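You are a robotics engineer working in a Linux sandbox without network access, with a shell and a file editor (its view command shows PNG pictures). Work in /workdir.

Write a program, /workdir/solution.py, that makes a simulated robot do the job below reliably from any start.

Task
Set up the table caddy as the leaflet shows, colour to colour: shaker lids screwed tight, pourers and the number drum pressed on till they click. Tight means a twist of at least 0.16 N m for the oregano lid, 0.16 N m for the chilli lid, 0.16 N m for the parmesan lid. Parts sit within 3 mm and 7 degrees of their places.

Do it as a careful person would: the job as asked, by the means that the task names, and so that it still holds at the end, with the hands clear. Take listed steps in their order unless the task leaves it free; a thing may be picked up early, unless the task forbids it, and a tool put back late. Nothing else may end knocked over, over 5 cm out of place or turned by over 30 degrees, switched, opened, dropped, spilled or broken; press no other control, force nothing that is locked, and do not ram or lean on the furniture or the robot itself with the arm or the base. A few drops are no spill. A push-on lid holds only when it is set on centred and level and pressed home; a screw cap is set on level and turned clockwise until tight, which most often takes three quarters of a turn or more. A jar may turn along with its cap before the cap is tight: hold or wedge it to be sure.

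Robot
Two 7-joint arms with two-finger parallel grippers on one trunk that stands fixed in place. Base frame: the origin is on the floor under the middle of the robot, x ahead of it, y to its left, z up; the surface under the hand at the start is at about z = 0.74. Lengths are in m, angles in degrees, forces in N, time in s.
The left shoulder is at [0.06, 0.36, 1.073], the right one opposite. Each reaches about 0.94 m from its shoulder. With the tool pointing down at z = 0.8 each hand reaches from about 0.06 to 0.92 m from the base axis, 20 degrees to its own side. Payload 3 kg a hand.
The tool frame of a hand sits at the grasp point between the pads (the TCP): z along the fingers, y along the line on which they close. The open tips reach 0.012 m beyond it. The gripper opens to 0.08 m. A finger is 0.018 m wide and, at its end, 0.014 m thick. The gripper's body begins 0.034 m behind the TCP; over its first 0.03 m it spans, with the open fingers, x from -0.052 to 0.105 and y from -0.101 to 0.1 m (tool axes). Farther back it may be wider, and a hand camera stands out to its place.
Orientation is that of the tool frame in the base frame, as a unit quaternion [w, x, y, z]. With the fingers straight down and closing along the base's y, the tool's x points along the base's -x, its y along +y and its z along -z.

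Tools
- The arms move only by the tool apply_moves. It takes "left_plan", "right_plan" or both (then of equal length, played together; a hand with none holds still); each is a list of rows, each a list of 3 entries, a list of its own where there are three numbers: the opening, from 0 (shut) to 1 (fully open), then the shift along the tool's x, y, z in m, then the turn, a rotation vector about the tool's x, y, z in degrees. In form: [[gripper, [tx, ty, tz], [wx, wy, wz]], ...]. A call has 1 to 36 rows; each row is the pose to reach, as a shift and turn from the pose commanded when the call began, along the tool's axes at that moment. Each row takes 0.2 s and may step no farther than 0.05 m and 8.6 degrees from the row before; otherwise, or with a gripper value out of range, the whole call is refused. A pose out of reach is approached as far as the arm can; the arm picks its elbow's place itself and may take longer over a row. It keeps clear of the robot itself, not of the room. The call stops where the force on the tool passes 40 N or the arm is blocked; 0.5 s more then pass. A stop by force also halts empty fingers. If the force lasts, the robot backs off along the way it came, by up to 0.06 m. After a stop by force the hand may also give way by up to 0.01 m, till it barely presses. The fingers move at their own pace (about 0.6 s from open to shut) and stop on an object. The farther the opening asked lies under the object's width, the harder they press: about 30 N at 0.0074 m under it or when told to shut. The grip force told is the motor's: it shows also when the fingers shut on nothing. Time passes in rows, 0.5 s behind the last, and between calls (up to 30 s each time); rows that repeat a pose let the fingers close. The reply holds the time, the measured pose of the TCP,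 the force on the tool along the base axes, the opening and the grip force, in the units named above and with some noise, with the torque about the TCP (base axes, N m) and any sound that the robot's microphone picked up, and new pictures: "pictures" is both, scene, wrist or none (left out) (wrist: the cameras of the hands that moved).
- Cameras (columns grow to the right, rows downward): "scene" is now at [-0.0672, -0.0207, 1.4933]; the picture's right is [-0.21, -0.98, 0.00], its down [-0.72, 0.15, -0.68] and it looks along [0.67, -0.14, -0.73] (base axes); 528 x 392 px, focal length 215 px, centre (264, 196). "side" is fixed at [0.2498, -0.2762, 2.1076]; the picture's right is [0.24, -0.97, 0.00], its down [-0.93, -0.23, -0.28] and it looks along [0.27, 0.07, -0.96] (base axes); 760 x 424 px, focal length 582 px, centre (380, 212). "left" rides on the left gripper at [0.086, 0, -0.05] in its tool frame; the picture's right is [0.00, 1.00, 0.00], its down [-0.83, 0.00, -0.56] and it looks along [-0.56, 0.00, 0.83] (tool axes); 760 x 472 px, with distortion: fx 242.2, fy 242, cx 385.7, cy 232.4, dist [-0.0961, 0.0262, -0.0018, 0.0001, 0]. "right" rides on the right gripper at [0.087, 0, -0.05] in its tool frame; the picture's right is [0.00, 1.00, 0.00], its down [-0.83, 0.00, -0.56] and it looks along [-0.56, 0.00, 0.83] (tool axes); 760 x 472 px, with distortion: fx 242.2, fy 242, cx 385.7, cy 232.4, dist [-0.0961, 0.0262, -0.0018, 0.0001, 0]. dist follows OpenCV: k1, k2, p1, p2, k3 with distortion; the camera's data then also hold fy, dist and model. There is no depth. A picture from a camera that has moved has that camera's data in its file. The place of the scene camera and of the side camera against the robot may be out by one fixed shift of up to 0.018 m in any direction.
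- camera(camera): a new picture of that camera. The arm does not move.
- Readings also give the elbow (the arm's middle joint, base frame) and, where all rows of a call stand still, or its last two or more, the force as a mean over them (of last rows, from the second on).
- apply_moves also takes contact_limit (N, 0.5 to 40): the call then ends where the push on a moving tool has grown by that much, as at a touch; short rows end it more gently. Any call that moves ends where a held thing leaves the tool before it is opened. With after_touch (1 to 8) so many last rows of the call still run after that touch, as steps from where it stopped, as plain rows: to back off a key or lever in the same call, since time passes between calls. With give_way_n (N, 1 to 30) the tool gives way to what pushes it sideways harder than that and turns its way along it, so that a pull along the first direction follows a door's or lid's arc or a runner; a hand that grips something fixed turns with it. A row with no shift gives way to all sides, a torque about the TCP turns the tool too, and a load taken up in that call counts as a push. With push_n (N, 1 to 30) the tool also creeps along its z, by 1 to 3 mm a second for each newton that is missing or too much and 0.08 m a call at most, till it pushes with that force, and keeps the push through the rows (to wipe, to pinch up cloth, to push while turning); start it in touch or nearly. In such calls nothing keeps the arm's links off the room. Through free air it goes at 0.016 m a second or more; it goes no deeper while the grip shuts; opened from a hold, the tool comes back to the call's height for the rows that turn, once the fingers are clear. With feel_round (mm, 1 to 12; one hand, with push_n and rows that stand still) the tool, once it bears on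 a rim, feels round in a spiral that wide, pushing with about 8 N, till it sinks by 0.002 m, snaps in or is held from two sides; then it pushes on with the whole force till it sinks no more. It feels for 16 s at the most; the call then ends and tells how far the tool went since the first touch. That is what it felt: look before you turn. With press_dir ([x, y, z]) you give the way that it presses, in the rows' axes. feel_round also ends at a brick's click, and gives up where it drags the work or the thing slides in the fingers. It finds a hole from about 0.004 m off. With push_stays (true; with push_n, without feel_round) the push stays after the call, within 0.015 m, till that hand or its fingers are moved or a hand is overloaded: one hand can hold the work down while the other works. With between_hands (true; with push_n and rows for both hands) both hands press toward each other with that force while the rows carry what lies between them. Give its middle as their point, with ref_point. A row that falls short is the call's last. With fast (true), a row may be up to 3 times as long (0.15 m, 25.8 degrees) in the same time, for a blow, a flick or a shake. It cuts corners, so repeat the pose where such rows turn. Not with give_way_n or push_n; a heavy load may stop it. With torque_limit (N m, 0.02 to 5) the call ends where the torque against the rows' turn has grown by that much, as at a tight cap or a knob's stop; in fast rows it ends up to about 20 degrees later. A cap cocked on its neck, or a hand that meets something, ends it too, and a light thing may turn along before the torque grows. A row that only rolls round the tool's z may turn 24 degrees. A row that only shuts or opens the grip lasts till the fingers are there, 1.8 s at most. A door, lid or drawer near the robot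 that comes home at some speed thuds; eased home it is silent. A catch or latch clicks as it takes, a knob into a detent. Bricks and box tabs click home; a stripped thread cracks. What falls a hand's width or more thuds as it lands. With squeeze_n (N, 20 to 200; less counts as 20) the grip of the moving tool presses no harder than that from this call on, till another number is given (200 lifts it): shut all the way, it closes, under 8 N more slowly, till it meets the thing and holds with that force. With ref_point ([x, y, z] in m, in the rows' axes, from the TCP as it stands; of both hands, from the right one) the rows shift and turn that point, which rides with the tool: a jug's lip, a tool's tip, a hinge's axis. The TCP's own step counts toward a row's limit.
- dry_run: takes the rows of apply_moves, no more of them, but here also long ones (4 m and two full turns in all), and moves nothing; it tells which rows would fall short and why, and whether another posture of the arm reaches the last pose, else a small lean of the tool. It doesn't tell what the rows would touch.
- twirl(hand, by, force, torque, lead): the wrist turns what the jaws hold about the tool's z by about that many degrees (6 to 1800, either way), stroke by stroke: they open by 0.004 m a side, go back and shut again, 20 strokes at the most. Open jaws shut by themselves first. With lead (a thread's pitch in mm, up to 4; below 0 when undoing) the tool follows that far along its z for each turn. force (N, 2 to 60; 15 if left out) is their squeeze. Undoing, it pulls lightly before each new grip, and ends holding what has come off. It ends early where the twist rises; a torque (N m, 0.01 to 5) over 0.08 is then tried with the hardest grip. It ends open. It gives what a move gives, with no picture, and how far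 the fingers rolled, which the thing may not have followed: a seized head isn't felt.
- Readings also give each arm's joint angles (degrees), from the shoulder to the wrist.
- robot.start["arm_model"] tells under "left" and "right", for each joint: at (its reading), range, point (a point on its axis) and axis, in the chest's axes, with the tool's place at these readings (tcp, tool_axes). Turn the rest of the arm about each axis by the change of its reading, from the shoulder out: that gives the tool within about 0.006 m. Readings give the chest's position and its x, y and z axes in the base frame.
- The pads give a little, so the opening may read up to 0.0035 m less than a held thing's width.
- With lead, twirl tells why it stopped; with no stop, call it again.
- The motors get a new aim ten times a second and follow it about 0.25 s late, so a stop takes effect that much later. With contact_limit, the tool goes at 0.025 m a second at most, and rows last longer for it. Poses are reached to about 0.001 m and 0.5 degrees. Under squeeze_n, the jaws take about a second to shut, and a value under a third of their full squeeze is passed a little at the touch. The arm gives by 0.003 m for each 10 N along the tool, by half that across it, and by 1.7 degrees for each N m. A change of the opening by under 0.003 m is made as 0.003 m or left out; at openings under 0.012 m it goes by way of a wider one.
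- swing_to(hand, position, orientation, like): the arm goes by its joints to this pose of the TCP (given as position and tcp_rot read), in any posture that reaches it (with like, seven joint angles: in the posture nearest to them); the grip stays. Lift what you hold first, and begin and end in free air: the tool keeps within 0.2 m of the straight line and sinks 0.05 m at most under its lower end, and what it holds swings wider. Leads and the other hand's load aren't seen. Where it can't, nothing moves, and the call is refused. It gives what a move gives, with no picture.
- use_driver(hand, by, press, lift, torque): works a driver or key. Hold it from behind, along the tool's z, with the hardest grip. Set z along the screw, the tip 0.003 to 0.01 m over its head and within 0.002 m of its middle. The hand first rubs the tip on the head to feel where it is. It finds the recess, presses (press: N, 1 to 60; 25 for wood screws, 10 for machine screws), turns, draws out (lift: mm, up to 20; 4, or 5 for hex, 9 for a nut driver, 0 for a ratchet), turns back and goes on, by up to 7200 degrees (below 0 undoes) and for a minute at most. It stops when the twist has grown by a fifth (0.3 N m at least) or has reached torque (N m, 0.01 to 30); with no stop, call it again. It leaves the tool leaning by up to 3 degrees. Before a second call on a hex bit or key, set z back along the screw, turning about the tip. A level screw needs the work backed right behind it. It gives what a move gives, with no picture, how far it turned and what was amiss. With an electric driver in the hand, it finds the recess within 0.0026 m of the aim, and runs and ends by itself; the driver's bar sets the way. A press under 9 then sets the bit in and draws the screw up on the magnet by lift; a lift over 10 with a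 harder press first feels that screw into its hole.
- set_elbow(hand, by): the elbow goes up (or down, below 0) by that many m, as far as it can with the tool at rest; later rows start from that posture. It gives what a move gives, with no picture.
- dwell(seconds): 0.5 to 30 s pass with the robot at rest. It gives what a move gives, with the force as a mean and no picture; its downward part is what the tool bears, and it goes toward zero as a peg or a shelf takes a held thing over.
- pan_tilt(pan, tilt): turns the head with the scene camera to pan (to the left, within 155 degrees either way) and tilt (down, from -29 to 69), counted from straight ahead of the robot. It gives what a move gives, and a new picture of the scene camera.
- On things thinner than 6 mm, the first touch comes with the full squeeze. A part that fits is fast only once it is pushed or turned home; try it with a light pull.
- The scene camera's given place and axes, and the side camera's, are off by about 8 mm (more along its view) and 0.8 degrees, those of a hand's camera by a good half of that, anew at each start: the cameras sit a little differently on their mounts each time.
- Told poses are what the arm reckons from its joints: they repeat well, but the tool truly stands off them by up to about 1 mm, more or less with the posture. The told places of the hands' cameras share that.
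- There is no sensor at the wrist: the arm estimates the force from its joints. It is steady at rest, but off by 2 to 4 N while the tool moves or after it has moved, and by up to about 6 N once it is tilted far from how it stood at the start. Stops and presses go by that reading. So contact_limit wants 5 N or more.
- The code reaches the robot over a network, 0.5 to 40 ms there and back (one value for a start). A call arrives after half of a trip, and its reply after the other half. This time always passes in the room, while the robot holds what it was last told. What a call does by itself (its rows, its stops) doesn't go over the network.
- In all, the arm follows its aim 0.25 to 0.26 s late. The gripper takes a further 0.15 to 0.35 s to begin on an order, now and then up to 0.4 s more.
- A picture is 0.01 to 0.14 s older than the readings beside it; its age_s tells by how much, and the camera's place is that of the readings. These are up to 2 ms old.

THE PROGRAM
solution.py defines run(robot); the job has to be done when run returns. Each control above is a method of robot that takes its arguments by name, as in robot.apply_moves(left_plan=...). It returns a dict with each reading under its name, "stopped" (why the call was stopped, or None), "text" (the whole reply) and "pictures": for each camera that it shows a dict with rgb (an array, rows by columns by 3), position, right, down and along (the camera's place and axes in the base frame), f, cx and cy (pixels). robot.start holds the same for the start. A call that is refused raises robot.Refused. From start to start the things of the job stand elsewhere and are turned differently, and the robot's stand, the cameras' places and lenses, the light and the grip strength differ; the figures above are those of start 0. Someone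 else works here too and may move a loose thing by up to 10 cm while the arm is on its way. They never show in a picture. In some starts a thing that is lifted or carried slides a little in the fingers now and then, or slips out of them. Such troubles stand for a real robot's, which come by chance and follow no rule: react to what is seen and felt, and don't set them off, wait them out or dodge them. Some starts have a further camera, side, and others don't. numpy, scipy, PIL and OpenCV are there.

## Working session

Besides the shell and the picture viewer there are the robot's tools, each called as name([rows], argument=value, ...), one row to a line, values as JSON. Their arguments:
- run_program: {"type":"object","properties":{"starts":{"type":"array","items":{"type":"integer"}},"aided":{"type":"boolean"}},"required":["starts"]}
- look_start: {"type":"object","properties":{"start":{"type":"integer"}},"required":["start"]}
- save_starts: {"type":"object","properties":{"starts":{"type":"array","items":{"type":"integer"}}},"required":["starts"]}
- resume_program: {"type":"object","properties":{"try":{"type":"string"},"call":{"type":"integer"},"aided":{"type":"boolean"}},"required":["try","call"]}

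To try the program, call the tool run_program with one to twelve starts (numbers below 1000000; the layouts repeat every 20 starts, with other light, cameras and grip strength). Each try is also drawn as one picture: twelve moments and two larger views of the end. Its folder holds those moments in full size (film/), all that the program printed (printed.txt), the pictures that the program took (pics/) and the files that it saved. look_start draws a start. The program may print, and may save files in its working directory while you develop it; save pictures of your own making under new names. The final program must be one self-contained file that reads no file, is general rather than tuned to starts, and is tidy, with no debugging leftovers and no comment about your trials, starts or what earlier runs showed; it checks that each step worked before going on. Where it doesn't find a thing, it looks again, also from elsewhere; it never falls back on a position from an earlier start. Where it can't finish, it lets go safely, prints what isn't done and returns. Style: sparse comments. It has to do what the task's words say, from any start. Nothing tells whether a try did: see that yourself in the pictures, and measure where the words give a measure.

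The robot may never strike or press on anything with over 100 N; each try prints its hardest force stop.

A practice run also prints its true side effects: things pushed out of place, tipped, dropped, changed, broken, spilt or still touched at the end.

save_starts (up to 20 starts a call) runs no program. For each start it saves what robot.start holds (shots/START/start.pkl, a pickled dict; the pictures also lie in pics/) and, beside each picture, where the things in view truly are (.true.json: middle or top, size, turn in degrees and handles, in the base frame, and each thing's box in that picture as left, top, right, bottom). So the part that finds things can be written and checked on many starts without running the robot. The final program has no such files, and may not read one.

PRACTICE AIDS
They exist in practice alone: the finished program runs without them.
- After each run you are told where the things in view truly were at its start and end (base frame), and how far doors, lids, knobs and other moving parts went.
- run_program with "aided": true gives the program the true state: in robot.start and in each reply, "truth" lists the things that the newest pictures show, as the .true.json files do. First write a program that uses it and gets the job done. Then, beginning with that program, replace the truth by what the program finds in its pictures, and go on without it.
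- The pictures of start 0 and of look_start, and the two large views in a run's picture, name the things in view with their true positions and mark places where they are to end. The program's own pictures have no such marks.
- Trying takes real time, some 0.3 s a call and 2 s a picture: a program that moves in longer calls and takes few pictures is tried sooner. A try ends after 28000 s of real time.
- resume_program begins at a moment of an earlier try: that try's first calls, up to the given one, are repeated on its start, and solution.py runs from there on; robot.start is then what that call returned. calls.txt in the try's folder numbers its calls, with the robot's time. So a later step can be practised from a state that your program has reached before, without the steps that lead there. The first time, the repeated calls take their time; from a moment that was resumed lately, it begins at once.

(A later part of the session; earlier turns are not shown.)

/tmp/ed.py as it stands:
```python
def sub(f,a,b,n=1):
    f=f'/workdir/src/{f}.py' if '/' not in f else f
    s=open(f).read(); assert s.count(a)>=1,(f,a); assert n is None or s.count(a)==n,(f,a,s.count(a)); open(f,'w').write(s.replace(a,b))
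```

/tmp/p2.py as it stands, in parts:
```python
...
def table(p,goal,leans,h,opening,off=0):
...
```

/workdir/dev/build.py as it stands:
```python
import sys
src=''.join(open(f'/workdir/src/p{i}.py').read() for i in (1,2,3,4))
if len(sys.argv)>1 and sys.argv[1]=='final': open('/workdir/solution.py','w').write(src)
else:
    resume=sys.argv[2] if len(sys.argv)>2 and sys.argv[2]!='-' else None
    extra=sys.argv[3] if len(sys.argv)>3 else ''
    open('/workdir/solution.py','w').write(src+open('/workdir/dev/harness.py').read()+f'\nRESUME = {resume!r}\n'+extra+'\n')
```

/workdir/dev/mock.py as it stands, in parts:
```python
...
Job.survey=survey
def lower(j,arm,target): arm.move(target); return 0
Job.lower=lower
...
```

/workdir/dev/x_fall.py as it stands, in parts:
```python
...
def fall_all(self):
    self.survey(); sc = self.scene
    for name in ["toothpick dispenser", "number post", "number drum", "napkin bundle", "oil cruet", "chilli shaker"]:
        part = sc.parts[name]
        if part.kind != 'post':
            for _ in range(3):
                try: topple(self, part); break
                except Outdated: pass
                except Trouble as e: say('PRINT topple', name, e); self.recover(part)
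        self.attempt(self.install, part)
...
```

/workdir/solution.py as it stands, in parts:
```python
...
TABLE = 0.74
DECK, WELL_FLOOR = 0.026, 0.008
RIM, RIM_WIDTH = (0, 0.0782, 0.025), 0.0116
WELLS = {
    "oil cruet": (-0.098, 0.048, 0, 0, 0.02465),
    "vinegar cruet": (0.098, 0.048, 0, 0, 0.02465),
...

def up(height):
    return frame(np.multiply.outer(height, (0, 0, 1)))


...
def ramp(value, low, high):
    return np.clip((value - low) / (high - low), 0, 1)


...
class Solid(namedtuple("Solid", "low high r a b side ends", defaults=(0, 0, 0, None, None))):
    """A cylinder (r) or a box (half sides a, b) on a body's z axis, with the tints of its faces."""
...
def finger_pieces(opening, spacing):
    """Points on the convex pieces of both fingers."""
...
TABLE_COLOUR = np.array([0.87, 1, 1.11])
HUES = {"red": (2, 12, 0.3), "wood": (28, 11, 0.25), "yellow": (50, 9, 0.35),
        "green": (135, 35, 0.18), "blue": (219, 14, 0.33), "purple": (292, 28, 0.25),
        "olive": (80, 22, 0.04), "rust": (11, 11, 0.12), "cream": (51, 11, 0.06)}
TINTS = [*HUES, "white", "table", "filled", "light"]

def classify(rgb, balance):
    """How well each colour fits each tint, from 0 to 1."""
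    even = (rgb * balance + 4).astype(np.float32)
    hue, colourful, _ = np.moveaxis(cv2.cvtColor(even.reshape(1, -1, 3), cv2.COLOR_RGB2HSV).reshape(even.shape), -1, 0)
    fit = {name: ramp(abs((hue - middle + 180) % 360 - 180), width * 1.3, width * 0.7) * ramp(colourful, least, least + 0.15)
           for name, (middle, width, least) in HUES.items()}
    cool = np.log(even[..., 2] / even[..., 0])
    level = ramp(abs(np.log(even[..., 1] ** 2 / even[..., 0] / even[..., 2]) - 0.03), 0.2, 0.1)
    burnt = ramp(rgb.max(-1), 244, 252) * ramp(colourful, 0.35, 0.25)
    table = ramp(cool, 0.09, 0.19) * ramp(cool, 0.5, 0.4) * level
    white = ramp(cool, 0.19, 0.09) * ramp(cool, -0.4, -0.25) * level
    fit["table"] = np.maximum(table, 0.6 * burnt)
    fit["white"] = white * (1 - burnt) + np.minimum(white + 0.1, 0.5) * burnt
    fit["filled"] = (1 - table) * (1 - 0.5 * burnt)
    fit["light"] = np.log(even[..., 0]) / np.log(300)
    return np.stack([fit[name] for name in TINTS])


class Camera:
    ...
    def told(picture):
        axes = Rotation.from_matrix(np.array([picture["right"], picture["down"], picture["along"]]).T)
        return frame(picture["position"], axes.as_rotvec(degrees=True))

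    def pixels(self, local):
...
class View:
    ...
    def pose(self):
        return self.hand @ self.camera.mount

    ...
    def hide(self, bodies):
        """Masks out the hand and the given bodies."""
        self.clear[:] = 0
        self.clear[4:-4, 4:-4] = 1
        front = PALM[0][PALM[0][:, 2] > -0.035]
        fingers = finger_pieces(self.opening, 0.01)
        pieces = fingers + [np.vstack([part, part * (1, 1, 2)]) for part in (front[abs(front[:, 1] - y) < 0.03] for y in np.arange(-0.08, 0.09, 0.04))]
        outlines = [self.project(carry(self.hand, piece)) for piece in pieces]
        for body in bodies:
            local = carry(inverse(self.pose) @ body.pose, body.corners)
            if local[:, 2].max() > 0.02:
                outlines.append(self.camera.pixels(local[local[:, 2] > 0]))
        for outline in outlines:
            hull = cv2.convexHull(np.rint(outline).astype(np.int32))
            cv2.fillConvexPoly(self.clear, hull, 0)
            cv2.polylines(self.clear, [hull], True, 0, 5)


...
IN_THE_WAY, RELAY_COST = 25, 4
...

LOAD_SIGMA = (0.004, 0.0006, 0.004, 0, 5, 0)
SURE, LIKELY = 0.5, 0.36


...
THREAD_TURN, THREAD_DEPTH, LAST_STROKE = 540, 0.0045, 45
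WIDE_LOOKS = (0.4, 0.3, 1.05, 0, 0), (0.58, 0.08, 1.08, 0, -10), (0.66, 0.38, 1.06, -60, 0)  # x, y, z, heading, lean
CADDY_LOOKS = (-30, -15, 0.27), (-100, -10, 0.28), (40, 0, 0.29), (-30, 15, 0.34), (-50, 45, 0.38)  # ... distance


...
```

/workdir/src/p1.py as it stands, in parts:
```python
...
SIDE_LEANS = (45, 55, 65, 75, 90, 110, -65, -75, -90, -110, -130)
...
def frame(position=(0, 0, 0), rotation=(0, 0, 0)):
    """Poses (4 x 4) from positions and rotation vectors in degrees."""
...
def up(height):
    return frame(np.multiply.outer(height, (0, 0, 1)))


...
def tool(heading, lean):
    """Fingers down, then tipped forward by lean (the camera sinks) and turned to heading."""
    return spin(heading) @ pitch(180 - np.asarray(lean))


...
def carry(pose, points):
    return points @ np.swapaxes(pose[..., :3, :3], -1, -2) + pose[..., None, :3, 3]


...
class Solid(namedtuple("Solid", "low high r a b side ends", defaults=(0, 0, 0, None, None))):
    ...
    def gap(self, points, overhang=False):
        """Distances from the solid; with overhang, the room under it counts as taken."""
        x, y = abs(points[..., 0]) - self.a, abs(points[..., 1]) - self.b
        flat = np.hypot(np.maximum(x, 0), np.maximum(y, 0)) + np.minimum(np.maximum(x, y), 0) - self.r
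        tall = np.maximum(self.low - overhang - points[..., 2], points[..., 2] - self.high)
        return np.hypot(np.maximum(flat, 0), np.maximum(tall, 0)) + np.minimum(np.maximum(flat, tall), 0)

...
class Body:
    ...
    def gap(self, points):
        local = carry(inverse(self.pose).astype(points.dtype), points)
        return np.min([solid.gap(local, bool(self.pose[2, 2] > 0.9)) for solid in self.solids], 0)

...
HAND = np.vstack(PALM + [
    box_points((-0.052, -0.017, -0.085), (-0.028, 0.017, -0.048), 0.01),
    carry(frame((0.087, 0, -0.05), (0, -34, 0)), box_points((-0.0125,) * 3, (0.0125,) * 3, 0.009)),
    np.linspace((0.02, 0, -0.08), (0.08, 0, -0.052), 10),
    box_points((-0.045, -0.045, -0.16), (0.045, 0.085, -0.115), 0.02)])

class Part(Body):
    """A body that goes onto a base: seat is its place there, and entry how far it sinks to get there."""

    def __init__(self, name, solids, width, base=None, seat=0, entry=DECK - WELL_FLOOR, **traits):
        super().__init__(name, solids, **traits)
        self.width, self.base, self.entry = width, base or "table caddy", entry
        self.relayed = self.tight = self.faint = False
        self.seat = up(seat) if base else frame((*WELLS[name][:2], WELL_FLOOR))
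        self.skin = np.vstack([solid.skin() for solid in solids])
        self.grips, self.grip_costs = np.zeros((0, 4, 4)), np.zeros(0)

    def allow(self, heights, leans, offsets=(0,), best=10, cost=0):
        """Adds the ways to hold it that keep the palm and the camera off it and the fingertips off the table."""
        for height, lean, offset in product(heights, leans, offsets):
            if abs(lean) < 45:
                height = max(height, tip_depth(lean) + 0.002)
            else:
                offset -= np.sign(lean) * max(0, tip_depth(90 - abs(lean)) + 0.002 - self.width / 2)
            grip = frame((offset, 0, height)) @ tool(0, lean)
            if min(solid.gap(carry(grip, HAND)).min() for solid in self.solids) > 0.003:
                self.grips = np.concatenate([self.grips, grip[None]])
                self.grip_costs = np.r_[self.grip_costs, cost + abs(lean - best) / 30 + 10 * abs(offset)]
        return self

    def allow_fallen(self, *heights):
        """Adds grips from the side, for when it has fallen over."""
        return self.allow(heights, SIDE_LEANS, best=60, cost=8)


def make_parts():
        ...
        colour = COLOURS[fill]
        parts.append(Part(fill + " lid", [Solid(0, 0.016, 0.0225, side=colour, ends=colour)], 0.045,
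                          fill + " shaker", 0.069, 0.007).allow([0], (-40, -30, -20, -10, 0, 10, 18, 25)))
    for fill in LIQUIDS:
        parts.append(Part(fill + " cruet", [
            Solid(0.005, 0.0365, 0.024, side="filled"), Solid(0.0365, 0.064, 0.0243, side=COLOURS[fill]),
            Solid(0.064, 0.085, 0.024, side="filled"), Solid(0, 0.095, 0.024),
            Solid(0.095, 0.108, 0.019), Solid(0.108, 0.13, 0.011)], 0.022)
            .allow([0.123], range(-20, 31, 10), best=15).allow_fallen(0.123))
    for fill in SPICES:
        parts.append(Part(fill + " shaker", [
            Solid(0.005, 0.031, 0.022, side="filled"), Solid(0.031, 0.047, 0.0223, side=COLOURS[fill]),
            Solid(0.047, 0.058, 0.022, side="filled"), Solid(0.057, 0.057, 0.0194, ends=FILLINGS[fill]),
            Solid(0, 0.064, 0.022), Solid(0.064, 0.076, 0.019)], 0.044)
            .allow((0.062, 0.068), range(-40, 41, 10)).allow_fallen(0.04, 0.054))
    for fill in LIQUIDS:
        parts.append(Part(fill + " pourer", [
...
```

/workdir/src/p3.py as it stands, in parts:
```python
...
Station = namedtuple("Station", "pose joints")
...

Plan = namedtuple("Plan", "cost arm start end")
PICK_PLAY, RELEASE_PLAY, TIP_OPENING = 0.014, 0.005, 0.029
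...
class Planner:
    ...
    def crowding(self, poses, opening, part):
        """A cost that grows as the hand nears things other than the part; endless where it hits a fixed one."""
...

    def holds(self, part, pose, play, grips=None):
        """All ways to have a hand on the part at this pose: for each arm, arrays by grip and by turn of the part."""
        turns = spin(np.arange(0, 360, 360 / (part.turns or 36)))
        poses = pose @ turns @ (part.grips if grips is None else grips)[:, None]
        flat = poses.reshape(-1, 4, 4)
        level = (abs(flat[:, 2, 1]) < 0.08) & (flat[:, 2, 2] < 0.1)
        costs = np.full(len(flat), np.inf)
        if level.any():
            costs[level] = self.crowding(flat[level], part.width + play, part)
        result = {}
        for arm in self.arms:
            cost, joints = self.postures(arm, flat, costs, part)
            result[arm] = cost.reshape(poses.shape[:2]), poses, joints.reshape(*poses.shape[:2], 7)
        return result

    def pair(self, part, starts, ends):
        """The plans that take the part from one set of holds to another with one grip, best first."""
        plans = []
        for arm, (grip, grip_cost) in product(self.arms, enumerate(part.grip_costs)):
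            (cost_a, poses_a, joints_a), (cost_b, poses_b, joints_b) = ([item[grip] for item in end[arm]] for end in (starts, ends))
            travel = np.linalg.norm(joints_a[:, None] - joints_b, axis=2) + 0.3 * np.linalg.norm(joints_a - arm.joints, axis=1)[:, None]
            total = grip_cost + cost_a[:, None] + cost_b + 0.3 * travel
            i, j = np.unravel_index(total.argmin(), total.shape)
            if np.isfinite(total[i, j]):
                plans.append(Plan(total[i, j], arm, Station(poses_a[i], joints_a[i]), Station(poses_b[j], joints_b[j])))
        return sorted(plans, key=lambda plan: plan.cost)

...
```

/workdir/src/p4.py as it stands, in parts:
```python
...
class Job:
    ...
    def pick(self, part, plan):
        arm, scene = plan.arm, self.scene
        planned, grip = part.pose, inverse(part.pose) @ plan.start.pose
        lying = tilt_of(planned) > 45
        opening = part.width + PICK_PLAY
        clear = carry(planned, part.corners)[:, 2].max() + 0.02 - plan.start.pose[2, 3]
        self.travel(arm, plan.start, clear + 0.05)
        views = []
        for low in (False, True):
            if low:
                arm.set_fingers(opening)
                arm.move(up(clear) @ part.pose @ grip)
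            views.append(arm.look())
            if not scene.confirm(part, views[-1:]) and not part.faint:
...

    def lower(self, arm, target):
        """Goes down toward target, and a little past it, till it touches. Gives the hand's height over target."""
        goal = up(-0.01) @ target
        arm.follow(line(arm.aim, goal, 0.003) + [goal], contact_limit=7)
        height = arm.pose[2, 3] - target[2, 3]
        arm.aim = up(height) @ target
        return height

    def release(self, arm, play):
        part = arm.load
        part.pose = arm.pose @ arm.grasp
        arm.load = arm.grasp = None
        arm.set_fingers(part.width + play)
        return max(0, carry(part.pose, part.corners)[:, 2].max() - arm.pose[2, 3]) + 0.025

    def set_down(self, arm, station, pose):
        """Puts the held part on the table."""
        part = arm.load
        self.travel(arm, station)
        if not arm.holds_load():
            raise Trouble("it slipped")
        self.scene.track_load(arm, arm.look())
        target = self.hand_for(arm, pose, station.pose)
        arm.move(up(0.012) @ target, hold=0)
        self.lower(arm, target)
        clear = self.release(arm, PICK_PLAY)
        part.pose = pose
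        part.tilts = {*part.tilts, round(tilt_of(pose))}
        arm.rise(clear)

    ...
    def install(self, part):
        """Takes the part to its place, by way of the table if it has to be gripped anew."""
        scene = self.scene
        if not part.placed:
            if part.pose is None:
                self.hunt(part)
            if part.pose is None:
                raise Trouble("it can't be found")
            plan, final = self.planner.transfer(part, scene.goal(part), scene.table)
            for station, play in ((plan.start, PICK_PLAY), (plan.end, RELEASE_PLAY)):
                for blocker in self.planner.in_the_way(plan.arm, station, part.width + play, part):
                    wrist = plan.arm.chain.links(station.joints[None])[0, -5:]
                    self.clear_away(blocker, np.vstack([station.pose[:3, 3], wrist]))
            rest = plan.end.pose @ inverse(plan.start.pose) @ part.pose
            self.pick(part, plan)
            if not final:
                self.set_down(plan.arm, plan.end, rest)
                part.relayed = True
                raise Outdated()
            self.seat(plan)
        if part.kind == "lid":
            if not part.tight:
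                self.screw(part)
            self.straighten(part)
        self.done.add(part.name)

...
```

run_program(starts=[29,32], aided=true)

```text
start 29: the program ran to its end; ended at 758 s after 534 calls; force stops 0; side effects: none; picture: runs/024_start29/film.png
truly, at the start (base frame, m): table caddy middle [0.674, 0.044, 0.753], turned -178.0 degrees; oil cruet middle [0.729, 0.208, 0.805], turned 73.0 degrees; vinegar cruet middle [0.819, -0.145, 0.805], turned -151.0 degrees; oregano shaker middle [0.466, -0.054, 0.778], turned -110.0 degrees; chilli shaker middle [0.677, 0.442, 0.778], turned -51.0 degrees; parmesan shaker middle [0.562, 0.295, 0.778], turned 33.0 degrees; toothpick dispenser middle [0.736, -0.152, 0.776], turned -113.0 degrees; napkin bundle middle [0.681, -0.135, 0.782], turned -87.0 degrees; number post middle [0.465, 0.097, 0.75], turned 74.0 degrees; oil pourer middle [0.484, 0.236, 0.755], turned -114.0 degrees; vinegar pourer middle [0.504, -0.224, 0.755], turned 119.0 degrees; oregano lid middle [0.458, -0.142, 0.748], turned 68.0 degrees; chilli lid middle [0.733, -0.233, 0.748], turned -18.0 degrees; parmesan lid middle [0.659, -0.233, 0.748], turned -180.0 degrees; number drum middle [0.445, 0.339, 0.76], turned 41.0 degrees
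truly, at the end (base frame, m): table caddy middle [0.675, 0.043, 0.753], turned -178.0 degrees; oil cruet middle [0.775, 0.0, 0.813], turned -97.0 degrees; vinegar cruet middle [0.819, -0.145, 0.805], turned -151.0 degrees; oregano shaker middle [0.466, -0.054, 0.778], turned -110.0 degrees; chilli shaker middle [0.706, 0.093, 0.786], turned -154.0 degrees; parmesan shaker middle [0.562, 0.295, 0.778], turned 33.0 degrees; toothpick dispenser middle [0.574, 0.086, 0.784], turned -92.0 degrees; napkin bundle middle [0.522, -0.4, 0.755], turned -90.0 degrees; number post middle [0.675, 0.037, 0.819], turned 92.0 degrees; oil pourer middle [0.484, 0.236, 0.755], turned -114.0 degrees; vinegar pourer middle [0.504, -0.224, 0.755], turned 119.0 degrees; oregano lid middle [0.458, -0.142, 0.748], turned 68.0 degrees; chilli lid middle [0.733, -0.233, 0.748], turned -18.0 degrees; parmesan lid middle [0.659, -0.233, 0.748], turned -180.0 degrees; number drum middle [0.675, 0.037, 0.898], turned 143.0 degrees
napkin bundle: no way to take it to its place
napkin bundle: no way to take it to its place
napkin bundle: no way to take it to its place
napkin bundle: no way to take it to its place
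oil cruet: the table caddy isn't where it was
oil cruet: the table caddy isn't where it was
Not done: vinegar cruet, oil pourer, vinegar pourer, napkin bundle, parmesan shaker, oregano shaker, chilli lid, parmesan lid, oregano lid

start 32: the program ran to its end; ended at 535 s after 388 calls; force stops 0; side effects: none; picture: runs/024_start32/film.png
truly, at the start (base frame, m): table caddy middle [0.55, 0.05, 0.753], turned -90.0 degrees; oil cruet middle [0.746, 0.278, 0.805], turned 28.0 degrees; vinegar cruet middle [0.712, -0.073, 0.805], turned -147.0 degrees; oregano shaker middle [0.539, 0.25, 0.778], turned -113.0 degrees; chilli shaker middle [0.69, 0.191, 0.778], turned 108.0 degrees; parmesan shaker middle [0.711, 0.051, 0.778], turned 24.0 degrees; toothpick dispenser middle [0.414, -0.146, 0.776], turned -14.0 degrees; napkin bundle middle [0.503, -0.165, 0.782], turned 77.0 degrees; number post middle [0.38, 0.128, 0.75], turned 69.0 degrees; oil pourer middle [0.548, 0.387, 0.755], turned 176.0 degrees; vinegar pourer middle [0.711, -0.153, 0.755], turned -135.0 degrees; oregano lid middle [0.656, -0.328, 0.748], turned -99.0 degrees; chilli lid middle [0.349, -0.246, 0.748], turned 133.0 degrees; parmesan lid middle [0.602, -0.172, 0.748], turned -162.0 degrees; number drum middle [0.661, 0.3, 0.76], turned 27.0 degrees; leaflet middle [0.872, -0.002, 0.873], turned -86.0 degrees
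truly, at the end (base frame, m): table caddy middle [0.55, 0.05, 0.753], turned -90.0 degrees; oil cruet middle [0.599, 0.147, 0.813], turned 49.0 degrees; vinegar cruet middle [0.712, -0.073, 0.805], turned -147.0 degrees; oregano shaker middle [0.539, 0.25, 0.778], turned -113.0 degrees; chilli shaker middle [0.502, 0.083, 0.786], turned -103.0 degrees; parmesan shaker middle [0.711, 0.051, 0.778], turned 24.0 degrees; toothpick dispenser middle [0.502, -0.049, 0.784], turned -74.0 degrees; napkin bundle middle [0.543, -0.454, 0.755], turned 45.0 degrees; number post middle [0.556, 0.05, 0.819], turned -90.0 degrees; oil pourer middle [0.548, 0.387, 0.755], turned 176.0 degrees; vinegar pourer middle [0.711, -0.153, 0.755], turned -135.0 degrees; oregano lid middle [0.656, -0.328, 0.748], turned -99.0 degrees; chilli lid middle [0.349, -0.246, 0.748], turned 133.0 degrees; parmesan lid middle [0.602, -0.172, 0.748], turned -162.0 degrees; number drum middle [0.556, 0.05, 0.898], turned -2.0 degrees
napkin bundle: no way to take it to its place
napkin bundle: no way to take it to its place
napkin bundle: no way to take it to its place
napkin bundle: no way to take it to its place
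Not done: vinegar cruet, oil pourer, vinegar pourer, napkin bundle, parmesan shaker, oregano shaker, chilli lid, parmesan lid, oregano lid
```

```bash
cd /workdir; grep -E "PRINT|=====|pick |set down|closed|lower|HUNT|hunted|TRACE|RECOVER|UNSEEN|grasp" runs/024_start29/dev.txt | cut -c1-170 | head -150
```

```text
[34 50s]  pick toothpick dispenser right cost 2.7 lean 0>0 head -0>-20
[37 73s]    confirm toothpick dispenser True 0.71/0.71 moved 1 [-1.  -0.6  0. ] tilt 0.0/0
[40 76s]    confirm toothpick dispenser True unseen moved 0 [-1.  -0.6  0. ] tilt 0.0/0
[43 81s]   closed w=0.0312 [-1.2  0.5  0. ] tilt 0.0/0
[44 81s]   grasp [-1.2  0.3  0. ] tilt 0.0/0 seen 0.00/0 [0. 0. 0. 0. 0. 0.]
[48 87s] PRINT topple toothpick dispenser the right arm was held up: None
[48 87s] RECOVER
[48 87s]   set down
[54 95s]   lower h=0.7 stop dev [0.3 0.3] F [-0.3 -0.7  1. ] true off x -160.6 y -240.6 z 0.776 tilt 1
[60 104s] HUNT toothpick dispenser
[65 112s]  hunted [1.6 2.7 0. ] tilt 0.0/0
[65 112s]  pick toothpick dispenser right cost 2.7 lean 0>0 head -0>-20
[67 117s]    confirm toothpick dispenser True 0.68/0.68 moved 4 [-0.8 -0.   0. ] tilt 0.0/0
[70 119s]    confirm toothpick dispenser True unseen moved 0 [-0.8 -0.   0. ] tilt 0.0/0
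[73 124s]   closed w=0.0311 [-0.1  1.   0. ] tilt 0.0/0
[74 124s]   grasp [-0.1 -0.1  0. ] tilt 0.3/0 seen 0.00/0 [ 0.  0.  0. -0. -0.  0.]
[78 132s] PRINT topple toothpick dispenser the right arm was held up: None
[78 132s] RECOVER
[78 132s]   set down
[84 140s]   lower h=0.8 stop dev [ 0.1 -0.2] F [0.6 0.4 1.6] true off x -158.6 y -236.6 z 0.776 tilt 1
[90 149s] HUNT toothpick dispenser
[95 157s]  hunted [1.8 2.3 0. ] tilt 0.0/0
[95 157s]  pick toothpick dispenser right cost 2.2 lean 0>0 head -0>-20
[97 161s]    confirm toothpick dispenser True 0.61/0.61 moved 3 [-0.2 -0.4  0. ] tilt 0.0/0
[100 163s]    confirm toothpick dispenser True unseen moved 0 [-0.2 -0.4  0. ] tilt 0.0/0
[103 168s]   closed w=0.0311 [-0.4  0.6  0. ] tilt 0.0/0
[104 168s]   grasp [-0.4  0.5 -0. ] tilt 0.1/0 seen 0.00/0 [ 0. -0. -0.  0.  0.  0.]
[108 176s] PRINT topple toothpick dispenser the right arm was held up: None
[108 176s] RECOVER
[108 176s]   set down
[114 184s]   lower h=0.2 stop dev [-0.3 -0.5] F [0.7 1.4 0.7] true off x -158.6 y -237.6 z 0.776 tilt 0
[120 194s] HUNT toothpick dispenser
[125 201s]  hunted [  2.4   2.8 -20. ] tilt 90.0/0
[125 201s] ===== toothpick dispenser
[125 201s]  pick napkin bundle right cost 0.3 lean 0>0 head 93>90
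[127 206s]    confirm toothpick dispenser True 0.36/0.63 moved 41 [1.9 0.9 0. ] tilt 0.0/0
[133 213s]   closed w=0.0276 [ 0.1  0.2 -0.5] tilt 0.0/0
[134 213s]   grasp [-0.6  0.1 -0.6] tilt 0.2/0 seen 0.42/154 [ 0.2  0.3 -0.1 -0.   0.4 -0. ]
[134 213s]   set down
[139 222s]   lower h=0.0 stop dev [-0.2  0.1] F [ 0.2 -0.7  1.4] true off x 388.0 y 6.0 z 0.783 tilt 0
[141 224s] ===== toothpick dispenser
[141 224s]  pick toothpick dispenser right cost 0.4 lean 10>10 head 20>42
[144 228s]    confirm toothpick dispenser True 0.77/0.77 moved 1 [ 0.6 -0.5  0. ] tilt 0.0/0
[147 231s]    confirm toothpick dispenser True 0.75/0.75 moved 0 [ 0.8 -0.6  0. ] tilt 0.0/0
[150 236s]   closed w=0.0312 [0.7 0.3 0. ] tilt 0.0/0
[151 236s]   grasp [0.8 0.1 0. ] tilt 0.2/0 seen 0.72/71 [ 0.2 -0.2 -2.4 -0.   0.7 -0. ]
[158 245s]   lower h=-1.3 stop dev [0.4 0.2] F [0.5 0.  1.4] true off x 1.3 y -0.9 z 0.784 tilt 0
[161 247s] ===== number post
[161 247s]  pick number post right cost 5.2 lean -15>75 head -105>92
[170 261s]   closed w=0.0192 [0.4 0.6 0. ] tilt 90.0/90
[171 261s]   grasp [ 0.4  0.7 -0. ] tilt 90.0/90 seen 0.99/82 [-0.9 -0.3  0.6  0.  -0.4  0. ]
[178 271s]   lower h=-0.3 stop dev [-0.   0.2] F [-0.1 -4.   0.6] true off x 0.0 y -0.7 z 0.819 tilt 0
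[181 273s]  pick number drum left cost 0.6 lean 10>10 head -170>-150
[191 290s]   closed w=0.0407 [-0.6  0.3  0. ] tilt 0.0/0
[192 290s]   grasp [-0.7 -0.1  0. ] tilt 0.2/0 seen 0.48/63 [ 0.2 -0.1 -0.7 -0.   0.7 -0. ]
[201 302s] PRINT DROPPED number drum [0.49, 0.473, 0.761] 119.0 90
[201 302s] RECOVER
[205 308s] HUNT number drum
[209 312s]  hunted [-0.  -0.4  0. ] tilt 90.0/90
[209 312s] ===== number drum
[209 312s]  pick number drum left cost 9.8 lean -15>75 head -152>-77
[217 324s]   closed w=0.0405 [-0.5 -0.5  0. ] tilt 90.0/90
[218 324s]   grasp [-0.5 -0.5  0. ] tilt 89.9/90 seen 0.66/64 [ 0.2 -0.  -0.3  0.  -0.   0. ]
[225 333s]   lower h=1.7 stop dev [ 0.  -0.1] F [ 1.2  2.5 -0.5] true off x 0.0 y -0.1 z 0.899 tilt 0
[229 339s]  pick napkin bundle right cost 0.4 lean 0>0 head 90>90
[239 355s]   closed w=0.0277 [ 0.3  0.1 -0.5] tilt 0.0/0
[240 355s]   grasp [ 0.2  0.1 -0.5] tilt 0.1/0 seen 0.39/153 [-0.   0.3  0.2 -0.   0.5 -0. ]
[244 361s] PRINT topple napkin bundle the right arm was held up: None
[244 361s] RECOVER
[244 361s]   set down
[249 368s]   lower h=0.2 stop dev [ 0.2 -0.5] F [-0.1  0.2  0.8] true off x 389.1 y 4.1 z 0.783 tilt 0
[255 376s] HUNT napkin bundle
[260 383s]  hunted [-0.1 -0.8  0.5] tilt 0.0/0
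[260 383s]  pick napkin bundle right cost 0.3 lean 0>0 head 90>90
[268 394s]   closed w=0.0277 [ 0.1 -0.6 -0.5] tilt 0.0/0
[269 394s]   grasp [ 0.3 -0.5 -0.5] tilt 0.2/0 seen 0.51/151 [-1.1  0.1  2.   0.   1.5  0. ]
[273 400s] PRINT topple napkin bundle the right arm was held up: None
[273 400s] RECOVER
[273 400s]   set down
[278 407s]   lower h=0.2 stop dev [-0.2 -0.2] F [1.5 0.  1.5] true off x 389.1 y 4.7 z 0.783 tilt 0
[284 416s] HUNT napkin bundle
[289 423s]  hunted [0.1 0.3 0.5] tilt 0.0/0
[289 423s]  pick napkin bundle right cost 0.3 lean 0>0 head -89>-90
[297 432s]   closed w=0.0277 [-0.1  0.2 -0.5] tilt 0.0/0
[298 432s]   grasp [-0.   0.5 -0.6] tilt 0.1/0 seen 0.45/152 [-0.6  0.3  1.8  0.   1.1 -0. ]
[307 445s] PRINT DROPPED napkin bundle [0.522, -0.4, 0.755] -90.0 90
[307 445s] RECOVER
[312 454s] HUNT napkin bundle
[317 461s]  hunted [-0.4  0.7  0. ] tilt 90.0/90
[317 461s] ===== napkin bundle
[317 461s] PRINT napkin bundle: no way to take it to its place
[317 461s] RECOVER
[320 468s] HUNT napkin bundle
[325 477s]  hunted [-0.4  0.1  0. ] tilt 90.0/90
[325 477s] ===== napkin bundle
[325 477s] PRINT napkin bundle: no way to take it to its place
[325 477s] RECOVER
[328 484s] HUNT napkin bundle
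[333 490s]  hunted [-0.   0.2  0. ] tilt 90.0/90
[333 490s] ===== napkin bundle
[333 490s] PRINT napkin bundle: no way to take it to its place
[333 490s] RECOVER
[336 496s] HUNT napkin bundle
[341 504s]  hunted [-0.6  0.2  0. ] tilt 90.0/90
[341 504s] ===== napkin bundle
[341 504s] PRINT napkin bundle: no way to take it to its place
[341 504s] RECOVER
[344 511s] HUNT napkin bundle
[349 518s]  hunted [-0.3  0.5  0. ] tilt 90.0/90
[349 518s]  pick oil cruet left cost 0.5 lean 10>10 head -30>-20
[358 533s]   closed w=0.0215 [ 0.1 -0.2 -0. ] tilt 0.0/0
[359 533s]   grasp [ 0.3  0.2 -0. ] tilt 0.1/0 seen 0.81/86 [-0.8 -0.2  0.6  0.   0.7 -0. ]
[368 546s] PRINT DROPPED oil cruet [0.622, 0.328, 0.763] 68.0 91
[368 546s] RECOVER
[372 550s] HUNT oil cruet
[376 554s]  hunted [0.2 1.  1.3] tilt 90.0/91
[376 554s] ===== oil cruet
[376 554s]  pick oil cruet left cost 13.6 lean -25>65 head -18>-107
[384 565s]   closed w=0.0215 [ 0.8 -0.3  1.3] tilt 90.0/91
[385 565s]   grasp [0.9 0.3 1.3] tilt 90.0/91 seen 0.67/82 [-0.2 -0.4  1.   0.   1.   0. ]
[392 576s]   lower h=-10.4 free dev [-0.4  0.3] F [ 1.9  2.7 -1.4] true off x -43.3 y -0.4 z 0.816 tilt 41
[392 576s] PRINT oil cruet: the table caddy isn't where it was
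[392 576s] RECOVER
[392 576s]   set down
[397 585s]   lower h=2.4 stop dev [-0.1 -0.7] F [ 0.3  1.  -0.5] true off x 251.0 y 259.4 z 0.764 tilt 90
[402 591s] HUNT oil cruet
[406 596s]  hunted [0.2 0.7 1.3] tilt 90.0/91
[406 596s] ===== oil cruet
[406 596s]  pick oil cruet left cost 13.8 lean -25>65 head -19>-110
[414 607s]   closed w=0.0213 [ 0.6 -0.2  1.3] tilt 90.0/91
[415 607s]   grasp [ 0.8 -0.1  1.3] tilt 90.0/91 seen 0.81/88 [-0.5 -0.2  1.  -0.   1.   0. ]
[415 607s]   set down
[420 616s]   lower h=-10.5 free dev [0.4 0.4] F [ 1.9  1.9 -1.3] true off x 182.9 y -148.9 z 0.806 tilt 37
[422 618s] ===== oil cruet
[422 618s]  pick oil cruet left cost 0.8 lean 10>10 head -70>-67
[425 622s] ===== oil cruet
[425 622s]  pick oil cruet left cost 17.6 lean 25>-65 head -109>73
[433 631s]   closed w=0.021 [1.9 4.6 3.3] tilt 90.0/92
[434 631s]   grasp [1.5 4.7 3.3] tilt 90.0/92 seen 0.00/0 [-0. -0. -0. -0. -0.  0.]
[442 644s]   lower h=-9.9 free dev [ 0.6 -0.6] F [ 1.1  0.9 -1.5] true off x 42.1 y -0.3 z 0.808 tilt 33
[442 644s] PRINT oil cruet: the table caddy isn't where it was
[442 644s] RECOVER
[442 644s]   set down
[448 655s]   lower h=-0.3 stop dev [ 0.5 -0.1] F [0.8 1.  0. ] true off x 225.4 y -140.1 z 0.761 tilt 92
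[453 660s] HUNT oil cruet
[457 664s]  hunted [-1.5  2.4  3.3] tilt 90.0/92
[457 664s] ===== oil cruet
[457 664s]  pick oil cruet left cost 18.9 lean -25>65 head 73>-107
[465 674s]   closed w=0.021 [0.4 0.7 3.3] tilt 90.0/92
[466 674s]   grasp [1.  1.  3.2] tilt 89.9/92 seen 0.53/88 [-0.3  0.1  0.8  0.   0.5 -0. ]
```

```bash
cd /workdir && grep -E "PRINT|pick |hunted|TRACE|UNSEEN" runs/024_start32/dev.txt | cut -c1-150 | head -70
```

```text
[34 48s]  pick toothpick dispenser right cost 0.9 lean 10>10 head -30>-80
[37 73s]    confirm toothpick dispenser True 0.78/0.78 moved 0 [ 0.2 -0.8  0. ] tilt 0.0/0
[40 75s]    confirm toothpick dispenser True 0.75/0.75 moved 0 [ 0.  -0.9  0. ] tilt 0.0/0
[53 93s] PRINT DROPPED toothpick dispenser [0.585, -0.451, 0.756] -169.0 90
[58 100s] HUNT toothpick dispenser
[63 106s]  hunted [ 0.9 -0.6  0. ] tilt 90.0/90
[63 106s] ===== toothpick dispenser
[63 106s]  pick toothpick dispenser right cost 5.6 lean -50>40 head -79>-30
[65 111s]    confirm toothpick dispenser True 0.80/0.80 moved 1 [ 0.  -0.7  0. ] tilt 90.0/90
[68 113s]    confirm toothpick dispenser True 0.68/0.68 moved 0 [-0.1 -0.7  0. ] tilt 90.0/90
[82 130s]  pick number post left cost 1.8 lean -35>55 head -111>-90
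[103 158s]  pick number drum left cost 0.7 lean 10>10 head -20>-0
[117 176s] PRINT topple number drum the left arm was held up: None
[131 192s]  hunted [-0.   0.7  0. ] tilt 0.0/0
[131 192s]  pick number drum left cost 0.5 lean 10>10 head -20>-0
[144 210s] PRINT topple number drum the left arm was held up: None
[158 224s]  hunted [-0.8  0.1  0. ] tilt 0.0/0
[158 224s]  pick number drum left cost 0.5 lean 10>10 head -20>-0
[171 241s] PRINT topple number drum the left arm was held up: None
[185 257s]  hunted [-0.4  0.7  0. ] tilt 0.0/0
[185 257s]  pick number drum left cost 0.7 lean 10>10 head -20>-50
[205 280s]  pick napkin bundle right cost 0.4 lean 0>0 head 77>45
[225 308s] PRINT DROPPED napkin bundle [0.543, -0.454, 0.755] 45.0 90
[235 322s]  hunted [ 0.6 -0.1  0. ] tilt 90.0/90
[235 322s] PRINT napkin bundle: no way to take it to its place
[243 334s]  hunted [ 0.6 -0.6  0. ] tilt 90.0/90
[243 334s] PRINT napkin bundle: no way to take it to its place
[251 348s]  hunted [-0.2 -1.2  0. ] tilt 90.0/90
[251 348s] PRINT napkin bundle: no way to take it to its place
[259 362s]  hunted [1.6 0.1 0. ] tilt 90.0/90
[259 362s] PRINT napkin bundle: no way to take it to its place
[267 374s]  hunted [ 0.9 -0.6  0. ] tilt 90.0/90
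[267 374s]  pick oil cruet left cost 0.5 lean 10>10 head -30>-20
[280 394s] PRINT topple oil cruet the left arm was held up: None
[291 418s]  hunted [-0.1  0.4  1.3] tilt 90.0/91
[291 418s]  pick oil cruet left cost 9.0 lean -25>-25 head -18>-0
[309 444s] PRINT DROPPED oil cruet [0.525, 0.46, 0.805] 79.0 0
[317 452s]  hunted [ 0.6 -0.2 -0. ] tilt 0.0/0
[317 452s]  pick oil cruet left cost 0.4 lean 10>10 head -90>-120
[336 470s]  pick chilli shaker left cost 0.1 lean 10>10 head -140>-130
[355 491s] PRINT DROPPED chilli shaker [0.712, 0.343, 0.762] 140.0 90
[363 500s]  hunted [1.  0.4 0.3] tilt 90.0/90
[363 500s]  pick chilli shaker left cost 12.5 lean -35>55 head -126>10
[388 535s] PRINT Not done: vinegar cruet, oil pourer, vinegar pourer, napkin bundle, parmesan shaker, oregano shaker, chilli lid, parmesan lid, oregan
```

```bash
cd /workdir && cp -r src src_bak_024 && cat > /tmp/e.py <<'E'
exec(open('/tmp/ed.py').read())
sub('p1','''    """A body that goes onto a base: seat is its place there, and entry how far it sinks to get there."""
''','''    """A body that goes onto a base: seat is its place there, and entry how far it sinks to get there.

    width: how wide it is where it was last gripped. faint: it is there, though close pictures show it poorly.
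    """
''')
sub('p1','''        self.grips, self.grip_costs = np.zeros((0, 4, 4)), np.zeros(0)

    def allow(self, heights, leans, offsets=(0,), best=10, cost=0):
        """Adds the ways to hold it that keep the palm and the camera off it and the fingertips off the table."""
''','''        self.grips = []

    def allow(self, heights, leans, offsets=(0,), best=10, cost=0, width=None):
        """Adds the ways to hold it that keep the palm and the camera off it and the fingertips off the table."""
        width = width or self.width
''')
sub('p1','0.002 - self.width / 2)','0.002 - width / 2)')
sub('p1','''            grip = frame((offset, 0, height)) @ tool(0, lean)
            if min(solid.gap(carry(grip, HAND)).min() for solid in self.solids) > 0.003:
                self.grips = np.concatenate([self.grips, grip[None]])
                self.grip_costs = np.r_[self.grip_costs, cost + abs(lean - best) / 30 + 10 * abs(offset)]
''','''            pose = frame((offset, 0, height)) @ tool(0, lean)
            if min(solid.gap(carry(pose, HAND)).min() for solid in self.solids) > 0.003:
                self.grips.append(Grip(pose, width, cost + abs(lean - best) / 30 + 10 * abs(offset)))
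''')
sub('p1','''        return self.allow(heights, SIDE_LEANS, best=60, cost=8)''','''        return self.allow(heights, SIDE_LEANS, best=60, cost=8, width=2 * self.key.r)''')
sub('p1','''class Part(Body):''','''Grip = namedtuple("Grip", "pose width cost")


class Part(Body):''')
sub('p1','.allow_fallen(0.123)','.allow_fallen(0.05, 0.065)')
sub('p3','''Plan = namedtuple("Plan", "cost arm start end")''','''Plan = namedtuple("Plan", "cost arm start end width", defaults=[None])''')
sub('p3','''    def holds(self, part, pose, play, grips=None):''','''    def holds(self, part, pose, play):''')
sub('p3','''        poses = pose @ turns @ (part.grips if grips is None else grips)[:, None]
        flat = poses.reshape(-1, 4, 4)
        level = (abs(flat[:, 2, 1]) < 0.08) & (flat[:, 2, 2] < 0.1)
        costs = np.full(len(flat), np.inf)
        if level.any():
            costs[level] = self.crowding(flat[level], part.width + play, part)
''','''        poses = np.array([pose @ turns @ grip.pose for grip in part.grips])
        flat, widths = poses.reshape(-1, 4, 4), np.repeat([grip.width for grip in part.grips], len(turns))
        level = (abs(flat[:, 2, 1]) < 0.08) & (flat[:, 2, 2] < 0.1)
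        costs = np.full(len(flat), np.inf)
        for width in set(widths[level]):
            chosen = level & (widths == width)
            costs[chosen] = self.crowding(flat[chosen], width + play, part)
''')
sub('p3','''        for arm, (grip, grip_cost) in product(self.arms, enumerate(part.grip_costs)):
            (cost_a, poses_a, joints_a), (cost_b, poses_b, joints_b) = ([item[grip] for item in end[arm]] for end in (starts, ends))
            travel = np.linalg.norm(joints_a[:, None] - joints_b, axis=2) + 0.3 * np.linalg.norm(joints_a - arm.joints, axis=1)[:, None]
            total = grip_cost + cost_a[:, None] + cost_b + 0.3 * travel
            i, j = np.unravel_index(total.argmin(), total.shape)
            if np.isfinite(total[i, j]):
                plans.append(Plan(total[i, j], arm, Station(poses_a[i], joints_a[i]), Station(poses_b[j], joints_b[j])))
''','''        for arm, (k, grip) in product(self.arms, enumerate(part.grips)):
            cost_a, poses_a, joints_a, cost_b, poses_b, joints_b = (item[k] for item in starts[arm] + ends[arm])
            approach = np.linalg.norm(joints_a - arm.joints, axis=1)
            travel = np.linalg.norm(joints_a[:, None] - joints_b, axis=2) + 0.3 * approach[:, None]
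            total = grip.cost + cost_a[:, None] + cost_b + 0.3 * travel
            i, j = np.unravel_index(total.argmin(), total.shape)
            if np.isfinite(total[i, j]):
                start, end = Station(poses_a[i], joints_a[i]), Station(poses_b[j], joints_b[j])
                plans.append(Plan(total[i, j], arm, start, end, grip.width))
''')
sub('p4','''        opening = part.width + PICK_PLAY
        clear = carry(planned''','''        part.width, opening = plan.width, plan.width + PICK_PLAY
        clear = carry(planned''')
sub('p4','station, part.width + play, part)','station, plan.width + play, part)')
sub('p4','''    def lower(self, arm, target):
        """Goes down toward target, and a little past it, till it touches. Gives the hand's height over target."""
        goal = up(-0.01) @ target
''','''    def lower(self, arm, target, past=0.01):
        """Goes down toward target, and so far past it, till it touches. Gives the hand's height over target."""
        goal = up(-past) @ target
''')
sub('p4','''        self.lower(arm, target)
        clear = self.release(arm, PICK_PLAY)''','''        self.lower(arm, target, 0.05)
        clear = self.release(arm, PICK_PLAY)''')
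E
python3 /tmp/e.py; grep -n "grip_costs\|\.grips" src/*.py dev/*.py; awk 'length>120{print FILENAME":"FNR": "$0}' src/*.py
```

```text
src/p1.py:319:        self.grips = []
src/p1.py:331:                self.grips.append(Grip(pose, width, cost + abs(lean - best) / 30 + 10 * abs(offset)))
src/p3.py:287:        poses = np.array([pose @ turns @ grip.pose for grip in part.grips])
src/p3.py:288:        flat, widths = poses.reshape(-1, 4, 4), np.repeat([grip.width for grip in part.grips], len(turns))
src/p3.py:303:        for arm, (k, grip) in product(self.arms, enumerate(part.grips)):
src/p1.py:373:         Solid(0, 0.05, 0.016, side="white"), Solid(0.05, 0.064, 0.013, side="filled"), Solid(0.05, 0.072, 0.016)], 0.032)
src/p2.py:17:     fit = {name: ramp(abs((hue - middle + 180) % 360 - 180), width * 1.3, width * 0.7) * ramp(colourful, least, least + 0.15)
src/p2.py:104:         pieces = fingers + [np.vstack([part, part * (1, 1, 2)]) for part in (front[abs(front[:, 1] - y) < 0.03] for y in np.arange(-0.08, 0.09, 0.04))]
src/p2.py:137:             weight = seen * np.maximum((ray * normals).sum(-1) / distance - 0.1, 0) * np.minimum(0.3 / distance, 1.5) ** 2
src/p3.py:37:         self.tcp = frame(model["tcp"] + chest, Rotation.from_matrix(np.array(model["tool_axes"]).T).as_rotvec(degrees=True))
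src/p3.py:43:         for point, axis, cross, angle in zip(self.points, self.axes, self.cross, (joints - self.zero).T[..., None, None]):
src/p3.py:46:             pose[:, :3, :3] = pose[:, :3, :3] @ (np.eye(3) + np.sin(angle) * cross + (1 - np.cos(angle)) * (cross @ cross))
src/p3.py:243:         costs = np.where((headroom < 0.003) | (fingers[..., 2].min(1) < TABLE), np.inf, 4 * ramp(headroom, 0.012, 0) ** 3)
src/p3.py:350:                     relays += [plan._replace(cost=plan.cost + second[0].cost + RELAY_COST) for plan in first[:2] if second]
```

```bash
cd /workdir && cat > /tmp/e.py <<'E'
exec(open('/tmp/ed.py').read())
sub('p1','''        Solid(0, 0.05, 0.016, side="white"), Solid(0.05, 0.064, 0.013, side="filled"), Solid(0.05, 0.072, 0.016)], 0.032)
''','''        Solid(0, 0.05, 0.016, side="white"), Solid(0.05, 0.064, 0.013, side="filled"),
        Solid(0.05, 0.072, 0.016)], 0.032)
''')
sub('p1','''RIM, RIM_WIDTH = (0, 0.0782, 0.025), 0.0116
WELLS = {
''','''RIM, RIM_WIDTH = (0, 0.0782, 0.025), 0.0116  # where the caddy can be pinched, behind the napkin slot
WELLS = {  # x, y in the caddy's frame, then the half sides of a slot or the radius of a round well
''')
sub('p2','''    hue, colourful, _ = np.moveaxis(cv2.cvtColor(even.reshape(1, -1, 3), cv2.COLOR_RGB2HSV).reshape(even.shape), -1, 0)
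    fit = {name: ramp(abs((hue - middle + 180) % 360 - 180), width * 1.3, width * 0.7) * ramp(colourful, least, least + 0.15)
           for name, (middle, width, least) in HUES.items()}
''','''    hue, colourful, _ = np.moveaxis(cv2.cvtColor(even.reshape(1, -1, 3), cv2.COLOR_RGB2HSV).reshape(even.shape), -1, 0)
    fit = {}
    for name, (middle, width, least) in HUES.items():
        off_hue = abs((hue - middle + 180) % 360 - 180)
        fit[name] = ramp(off_hue, width * 1.3, width * 0.7) * ramp(colourful, least, least + 0.15)
''')
sub('p2','''HUES = {"red": (2, 12, 0.3), "wood": (28, 11, 0.25), "yellow": (50, 9, 0.35),
        "green": (135, 35, 0.18), "blue": (219, 14, 0.33), "purple": (292, 28, 0.25),
        "olive": (80, 22, 0.04), "rust": (11, 11, 0.12), "cream": (51, 11, 0.06)}
''','''HUES = {  # hue, how far it may be off, least saturation
    "red": (2, 12, 0.3), "wood": (28, 11, 0.25), "yellow": (50, 9, 0.35),
    "green": (135, 35, 0.18), "blue": (219, 14, 0.33), "purple": (292, 28, 0.25),
    "olive": (80, 22, 0.04), "rust": (11, 11, 0.12), "cream": (51, 11, 0.06),
}
''')
sub('p2','''        fingers = finger_pieces(self.opening, 0.01)
        pieces = fingers + [np.vstack([part, part * (1, 1, 2)]) for part in (front[abs(front[:, 1] - y) < 0.03] for y in np.arange(-0.08, 0.09, 0.04))]
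''','''        strips = [front[abs(front[:, 1] - y) < 0.03] for y in np.arange(-0.08, 0.09, 0.04)]
        pieces = finger_pieces(self.opening, 0.01) + [np.vstack([strip, strip * (1, 1, 2)]) for strip in strips]
''')
sub('p2','''            weight = seen * np.maximum((ray * normals).sum(-1) / distance - 0.1, 0) * np.minimum(0.3 / distance, 1.5) ** 2
''','''            facing = np.maximum((ray * normals).sum(-1) / distance - 0.1, 0)
            weight = seen * facing * np.minimum(0.3 / distance, 1.5) ** 2
''')
sub('p3','''        self.tcp = frame(model["tcp"] + chest, Rotation.from_matrix(np.array(model["tool_axes"]).T).as_rotvec(degrees=True))
''','''        self.tcp = frame_along(model["tcp"] + chest, model["tool_axes"])
''')
sub('p2','''        axes = Rotation.from_matrix(np.array([picture["right"], picture["down"], picture["along"]]).T)
        return frame(picture["position"], axes.as_rotvec(degrees=True))
''','''        return frame_along(picture["position"], [picture["right"], picture["down"], picture["along"]])
''')
sub('p1','''def up(height):''','''def frame_along(position, axes):
    return frame(position, Rotation.from_matrix(np.transpose(axes)).as_rotvec(degrees=True))


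def up(height):''')
sub('p3','''        for point, axis, cross, angle in zip(self.points, self.axes, self.cross, (joints - self.zero).T[..., None, None]):
''','''        angles = (joints - self.zero).T[..., None, None]
        for point, axis, cross, angle in zip(self.points, self.axes, self.cross, angles):
''')
sub('p3','''            pose[:, :3, :3] = pose[:, :3, :3] @ (np.eye(3) + np.sin(angle) * cross + (1 - np.cos(angle)) * (cross @ cross))
''','''            turn = np.eye(3) + np.sin(angle) * cross + (1 - np.cos(angle)) * (cross @ cross)
            pose[:, :3, :3] = pose[:, :3, :3] @ turn
''')
sub('p3','''        costs = np.where((headroom < 0.003) | (fingers[..., 2].min(1) < TABLE), np.inf, 4 * ramp(headroom, 0.012, 0) ** 3)
''','''        grounded = (headroom < 0.003) | (fingers[..., 2].min(1) < TABLE)
        costs = np.where(grounded, np.inf, 4 * ramp(headroom, 0.012, 0) ** 3)
''')
sub('p3','''                    relays += [plan._replace(cost=plan.cost + second[0].cost + RELAY_COST) for plan in first[:2] if second]
''','''                    if second:
                        relays += [plan._replace(cost=plan.cost + second[0].cost + RELAY_COST) for plan in first[:2]]
''')
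sub('p4','''WIDE_LOOKS = (0.4, 0.3, 1.05, 0, 0), (0.58, 0.08, 1.08, 0, -10), (0.66, 0.38, 1.06, -60, 0)  # x, y, z, heading, lean
CADDY_LOOKS = (-30, -15, 0.27), (-100, -10, 0.28), (40, 0, 0.29), (-30, 15, 0.34), (-50, 45, 0.38)  # ... distance
''','''# Viewpoints of the left hand, mirrored for the right: (x, y, z, heading, lean) and (heading, lean, distance).
WIDE_LOOKS = (0.4, 0.3, 1.05, 0, 0), (0.58, 0.08, 1.08, 0, -10), (0.66, 0.38, 1.06, -60, 0)
CADDY_LOOKS = (-30, -15, 0.27), (-100, -10, 0.28), (40, 0, 0.29), (-30, 15, 0.34), (-50, 45, 0.38)
''')
sub('p4','''LOAD_SIGMA = (0.004, 0.0006, 0.004, 0, 5, 0)
SURE, LIKELY = 0.5, 0.36
''','''LOAD_SIGMA = (0.004, 0.0006, 0.004, 0, 5, 0)  # how far a held part may slide, along and about the tool's axes
SURE, LIKELY = 0.5, 0.36  # scores of a match
''')
E
python3 /tmp/e.py; awk 'length>120{print FILENAME":"FNR": "$0}' src/*.py; python3 dev/mock.py 3 16 2>&1 | tail; python3 dev/build.py final; python3 -m pyflakes solution.py 2>&1 | head
```

```text
table caddy: lower() takes 3 positional arguments but 4 were given
table caddy: lower() takes 3 positional arguments but 4 were given
table caddy: lower() takes 3 positional arguments but 4 were given
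table caddy: lower() takes 3 positional arguments but 4 were given
table caddy: lower() takes 3 positional arguments but 4 were given
table caddy: lower() takes 3 positional arguments but 4 were given
table caddy: lower() takes 3 positional arguments but 4 were given
table caddy: things keep turning up elsewhere
right arm: lower() takes 3 positional arguments but 4 were given
16 missing ['oil cruet', 'vinegar cruet', 'oil pourer', 'vinegar pourer', 'napkin bundle', 'number post', 'number drum', 'oregano shaker', 'chilli shaker', 'parmesan shaker', 'oregano lid', 'chilli lid', 'parmesan lid', 'toothpick dispenser'] 1243s calls 810 pics 270 picks 1 worst (0.025800000876188278, 'oregano lid', 'number post') cpu 10
python3.13: No module named pyflakes
```

```bash
cd /workdir && sed -i 's/^def lower(j,arm,target):/def lower(j,arm,target,past=0):/' dev/mock.py && python3 dev/mock.py 3 16 2>&1 | tail -5; cat > /tmp/e.py <<'E'
exec(open('/tmp/ed.py').read())
sub('/workdir/dev/x_fall.py','''["toothpick dispenser", "number post", "number drum", "napkin bundle", "oil cruet", "chilli shaker"]''','''["oil cruet", "vinegar cruet"]''')
E
python3 /tmp/e.py; python3 dev/build.py dev - "$(cat dev/x_fall.py)"
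```

```text
3 missing [] 533s calls 355 pics 93 picks 14 worst (0.0024999999441206455, 'napkin bundle', 'vinegar pourer') cpu 11
  caddy moved [ -0.044  -0.     -0.     -0.     -0.    -24.   ]
16 missing [] 679s calls 458 pics 115 picks 19 worst (0.0024999999441206455, 'parmesan shaker', 'chilli shaker') cpu 33
```

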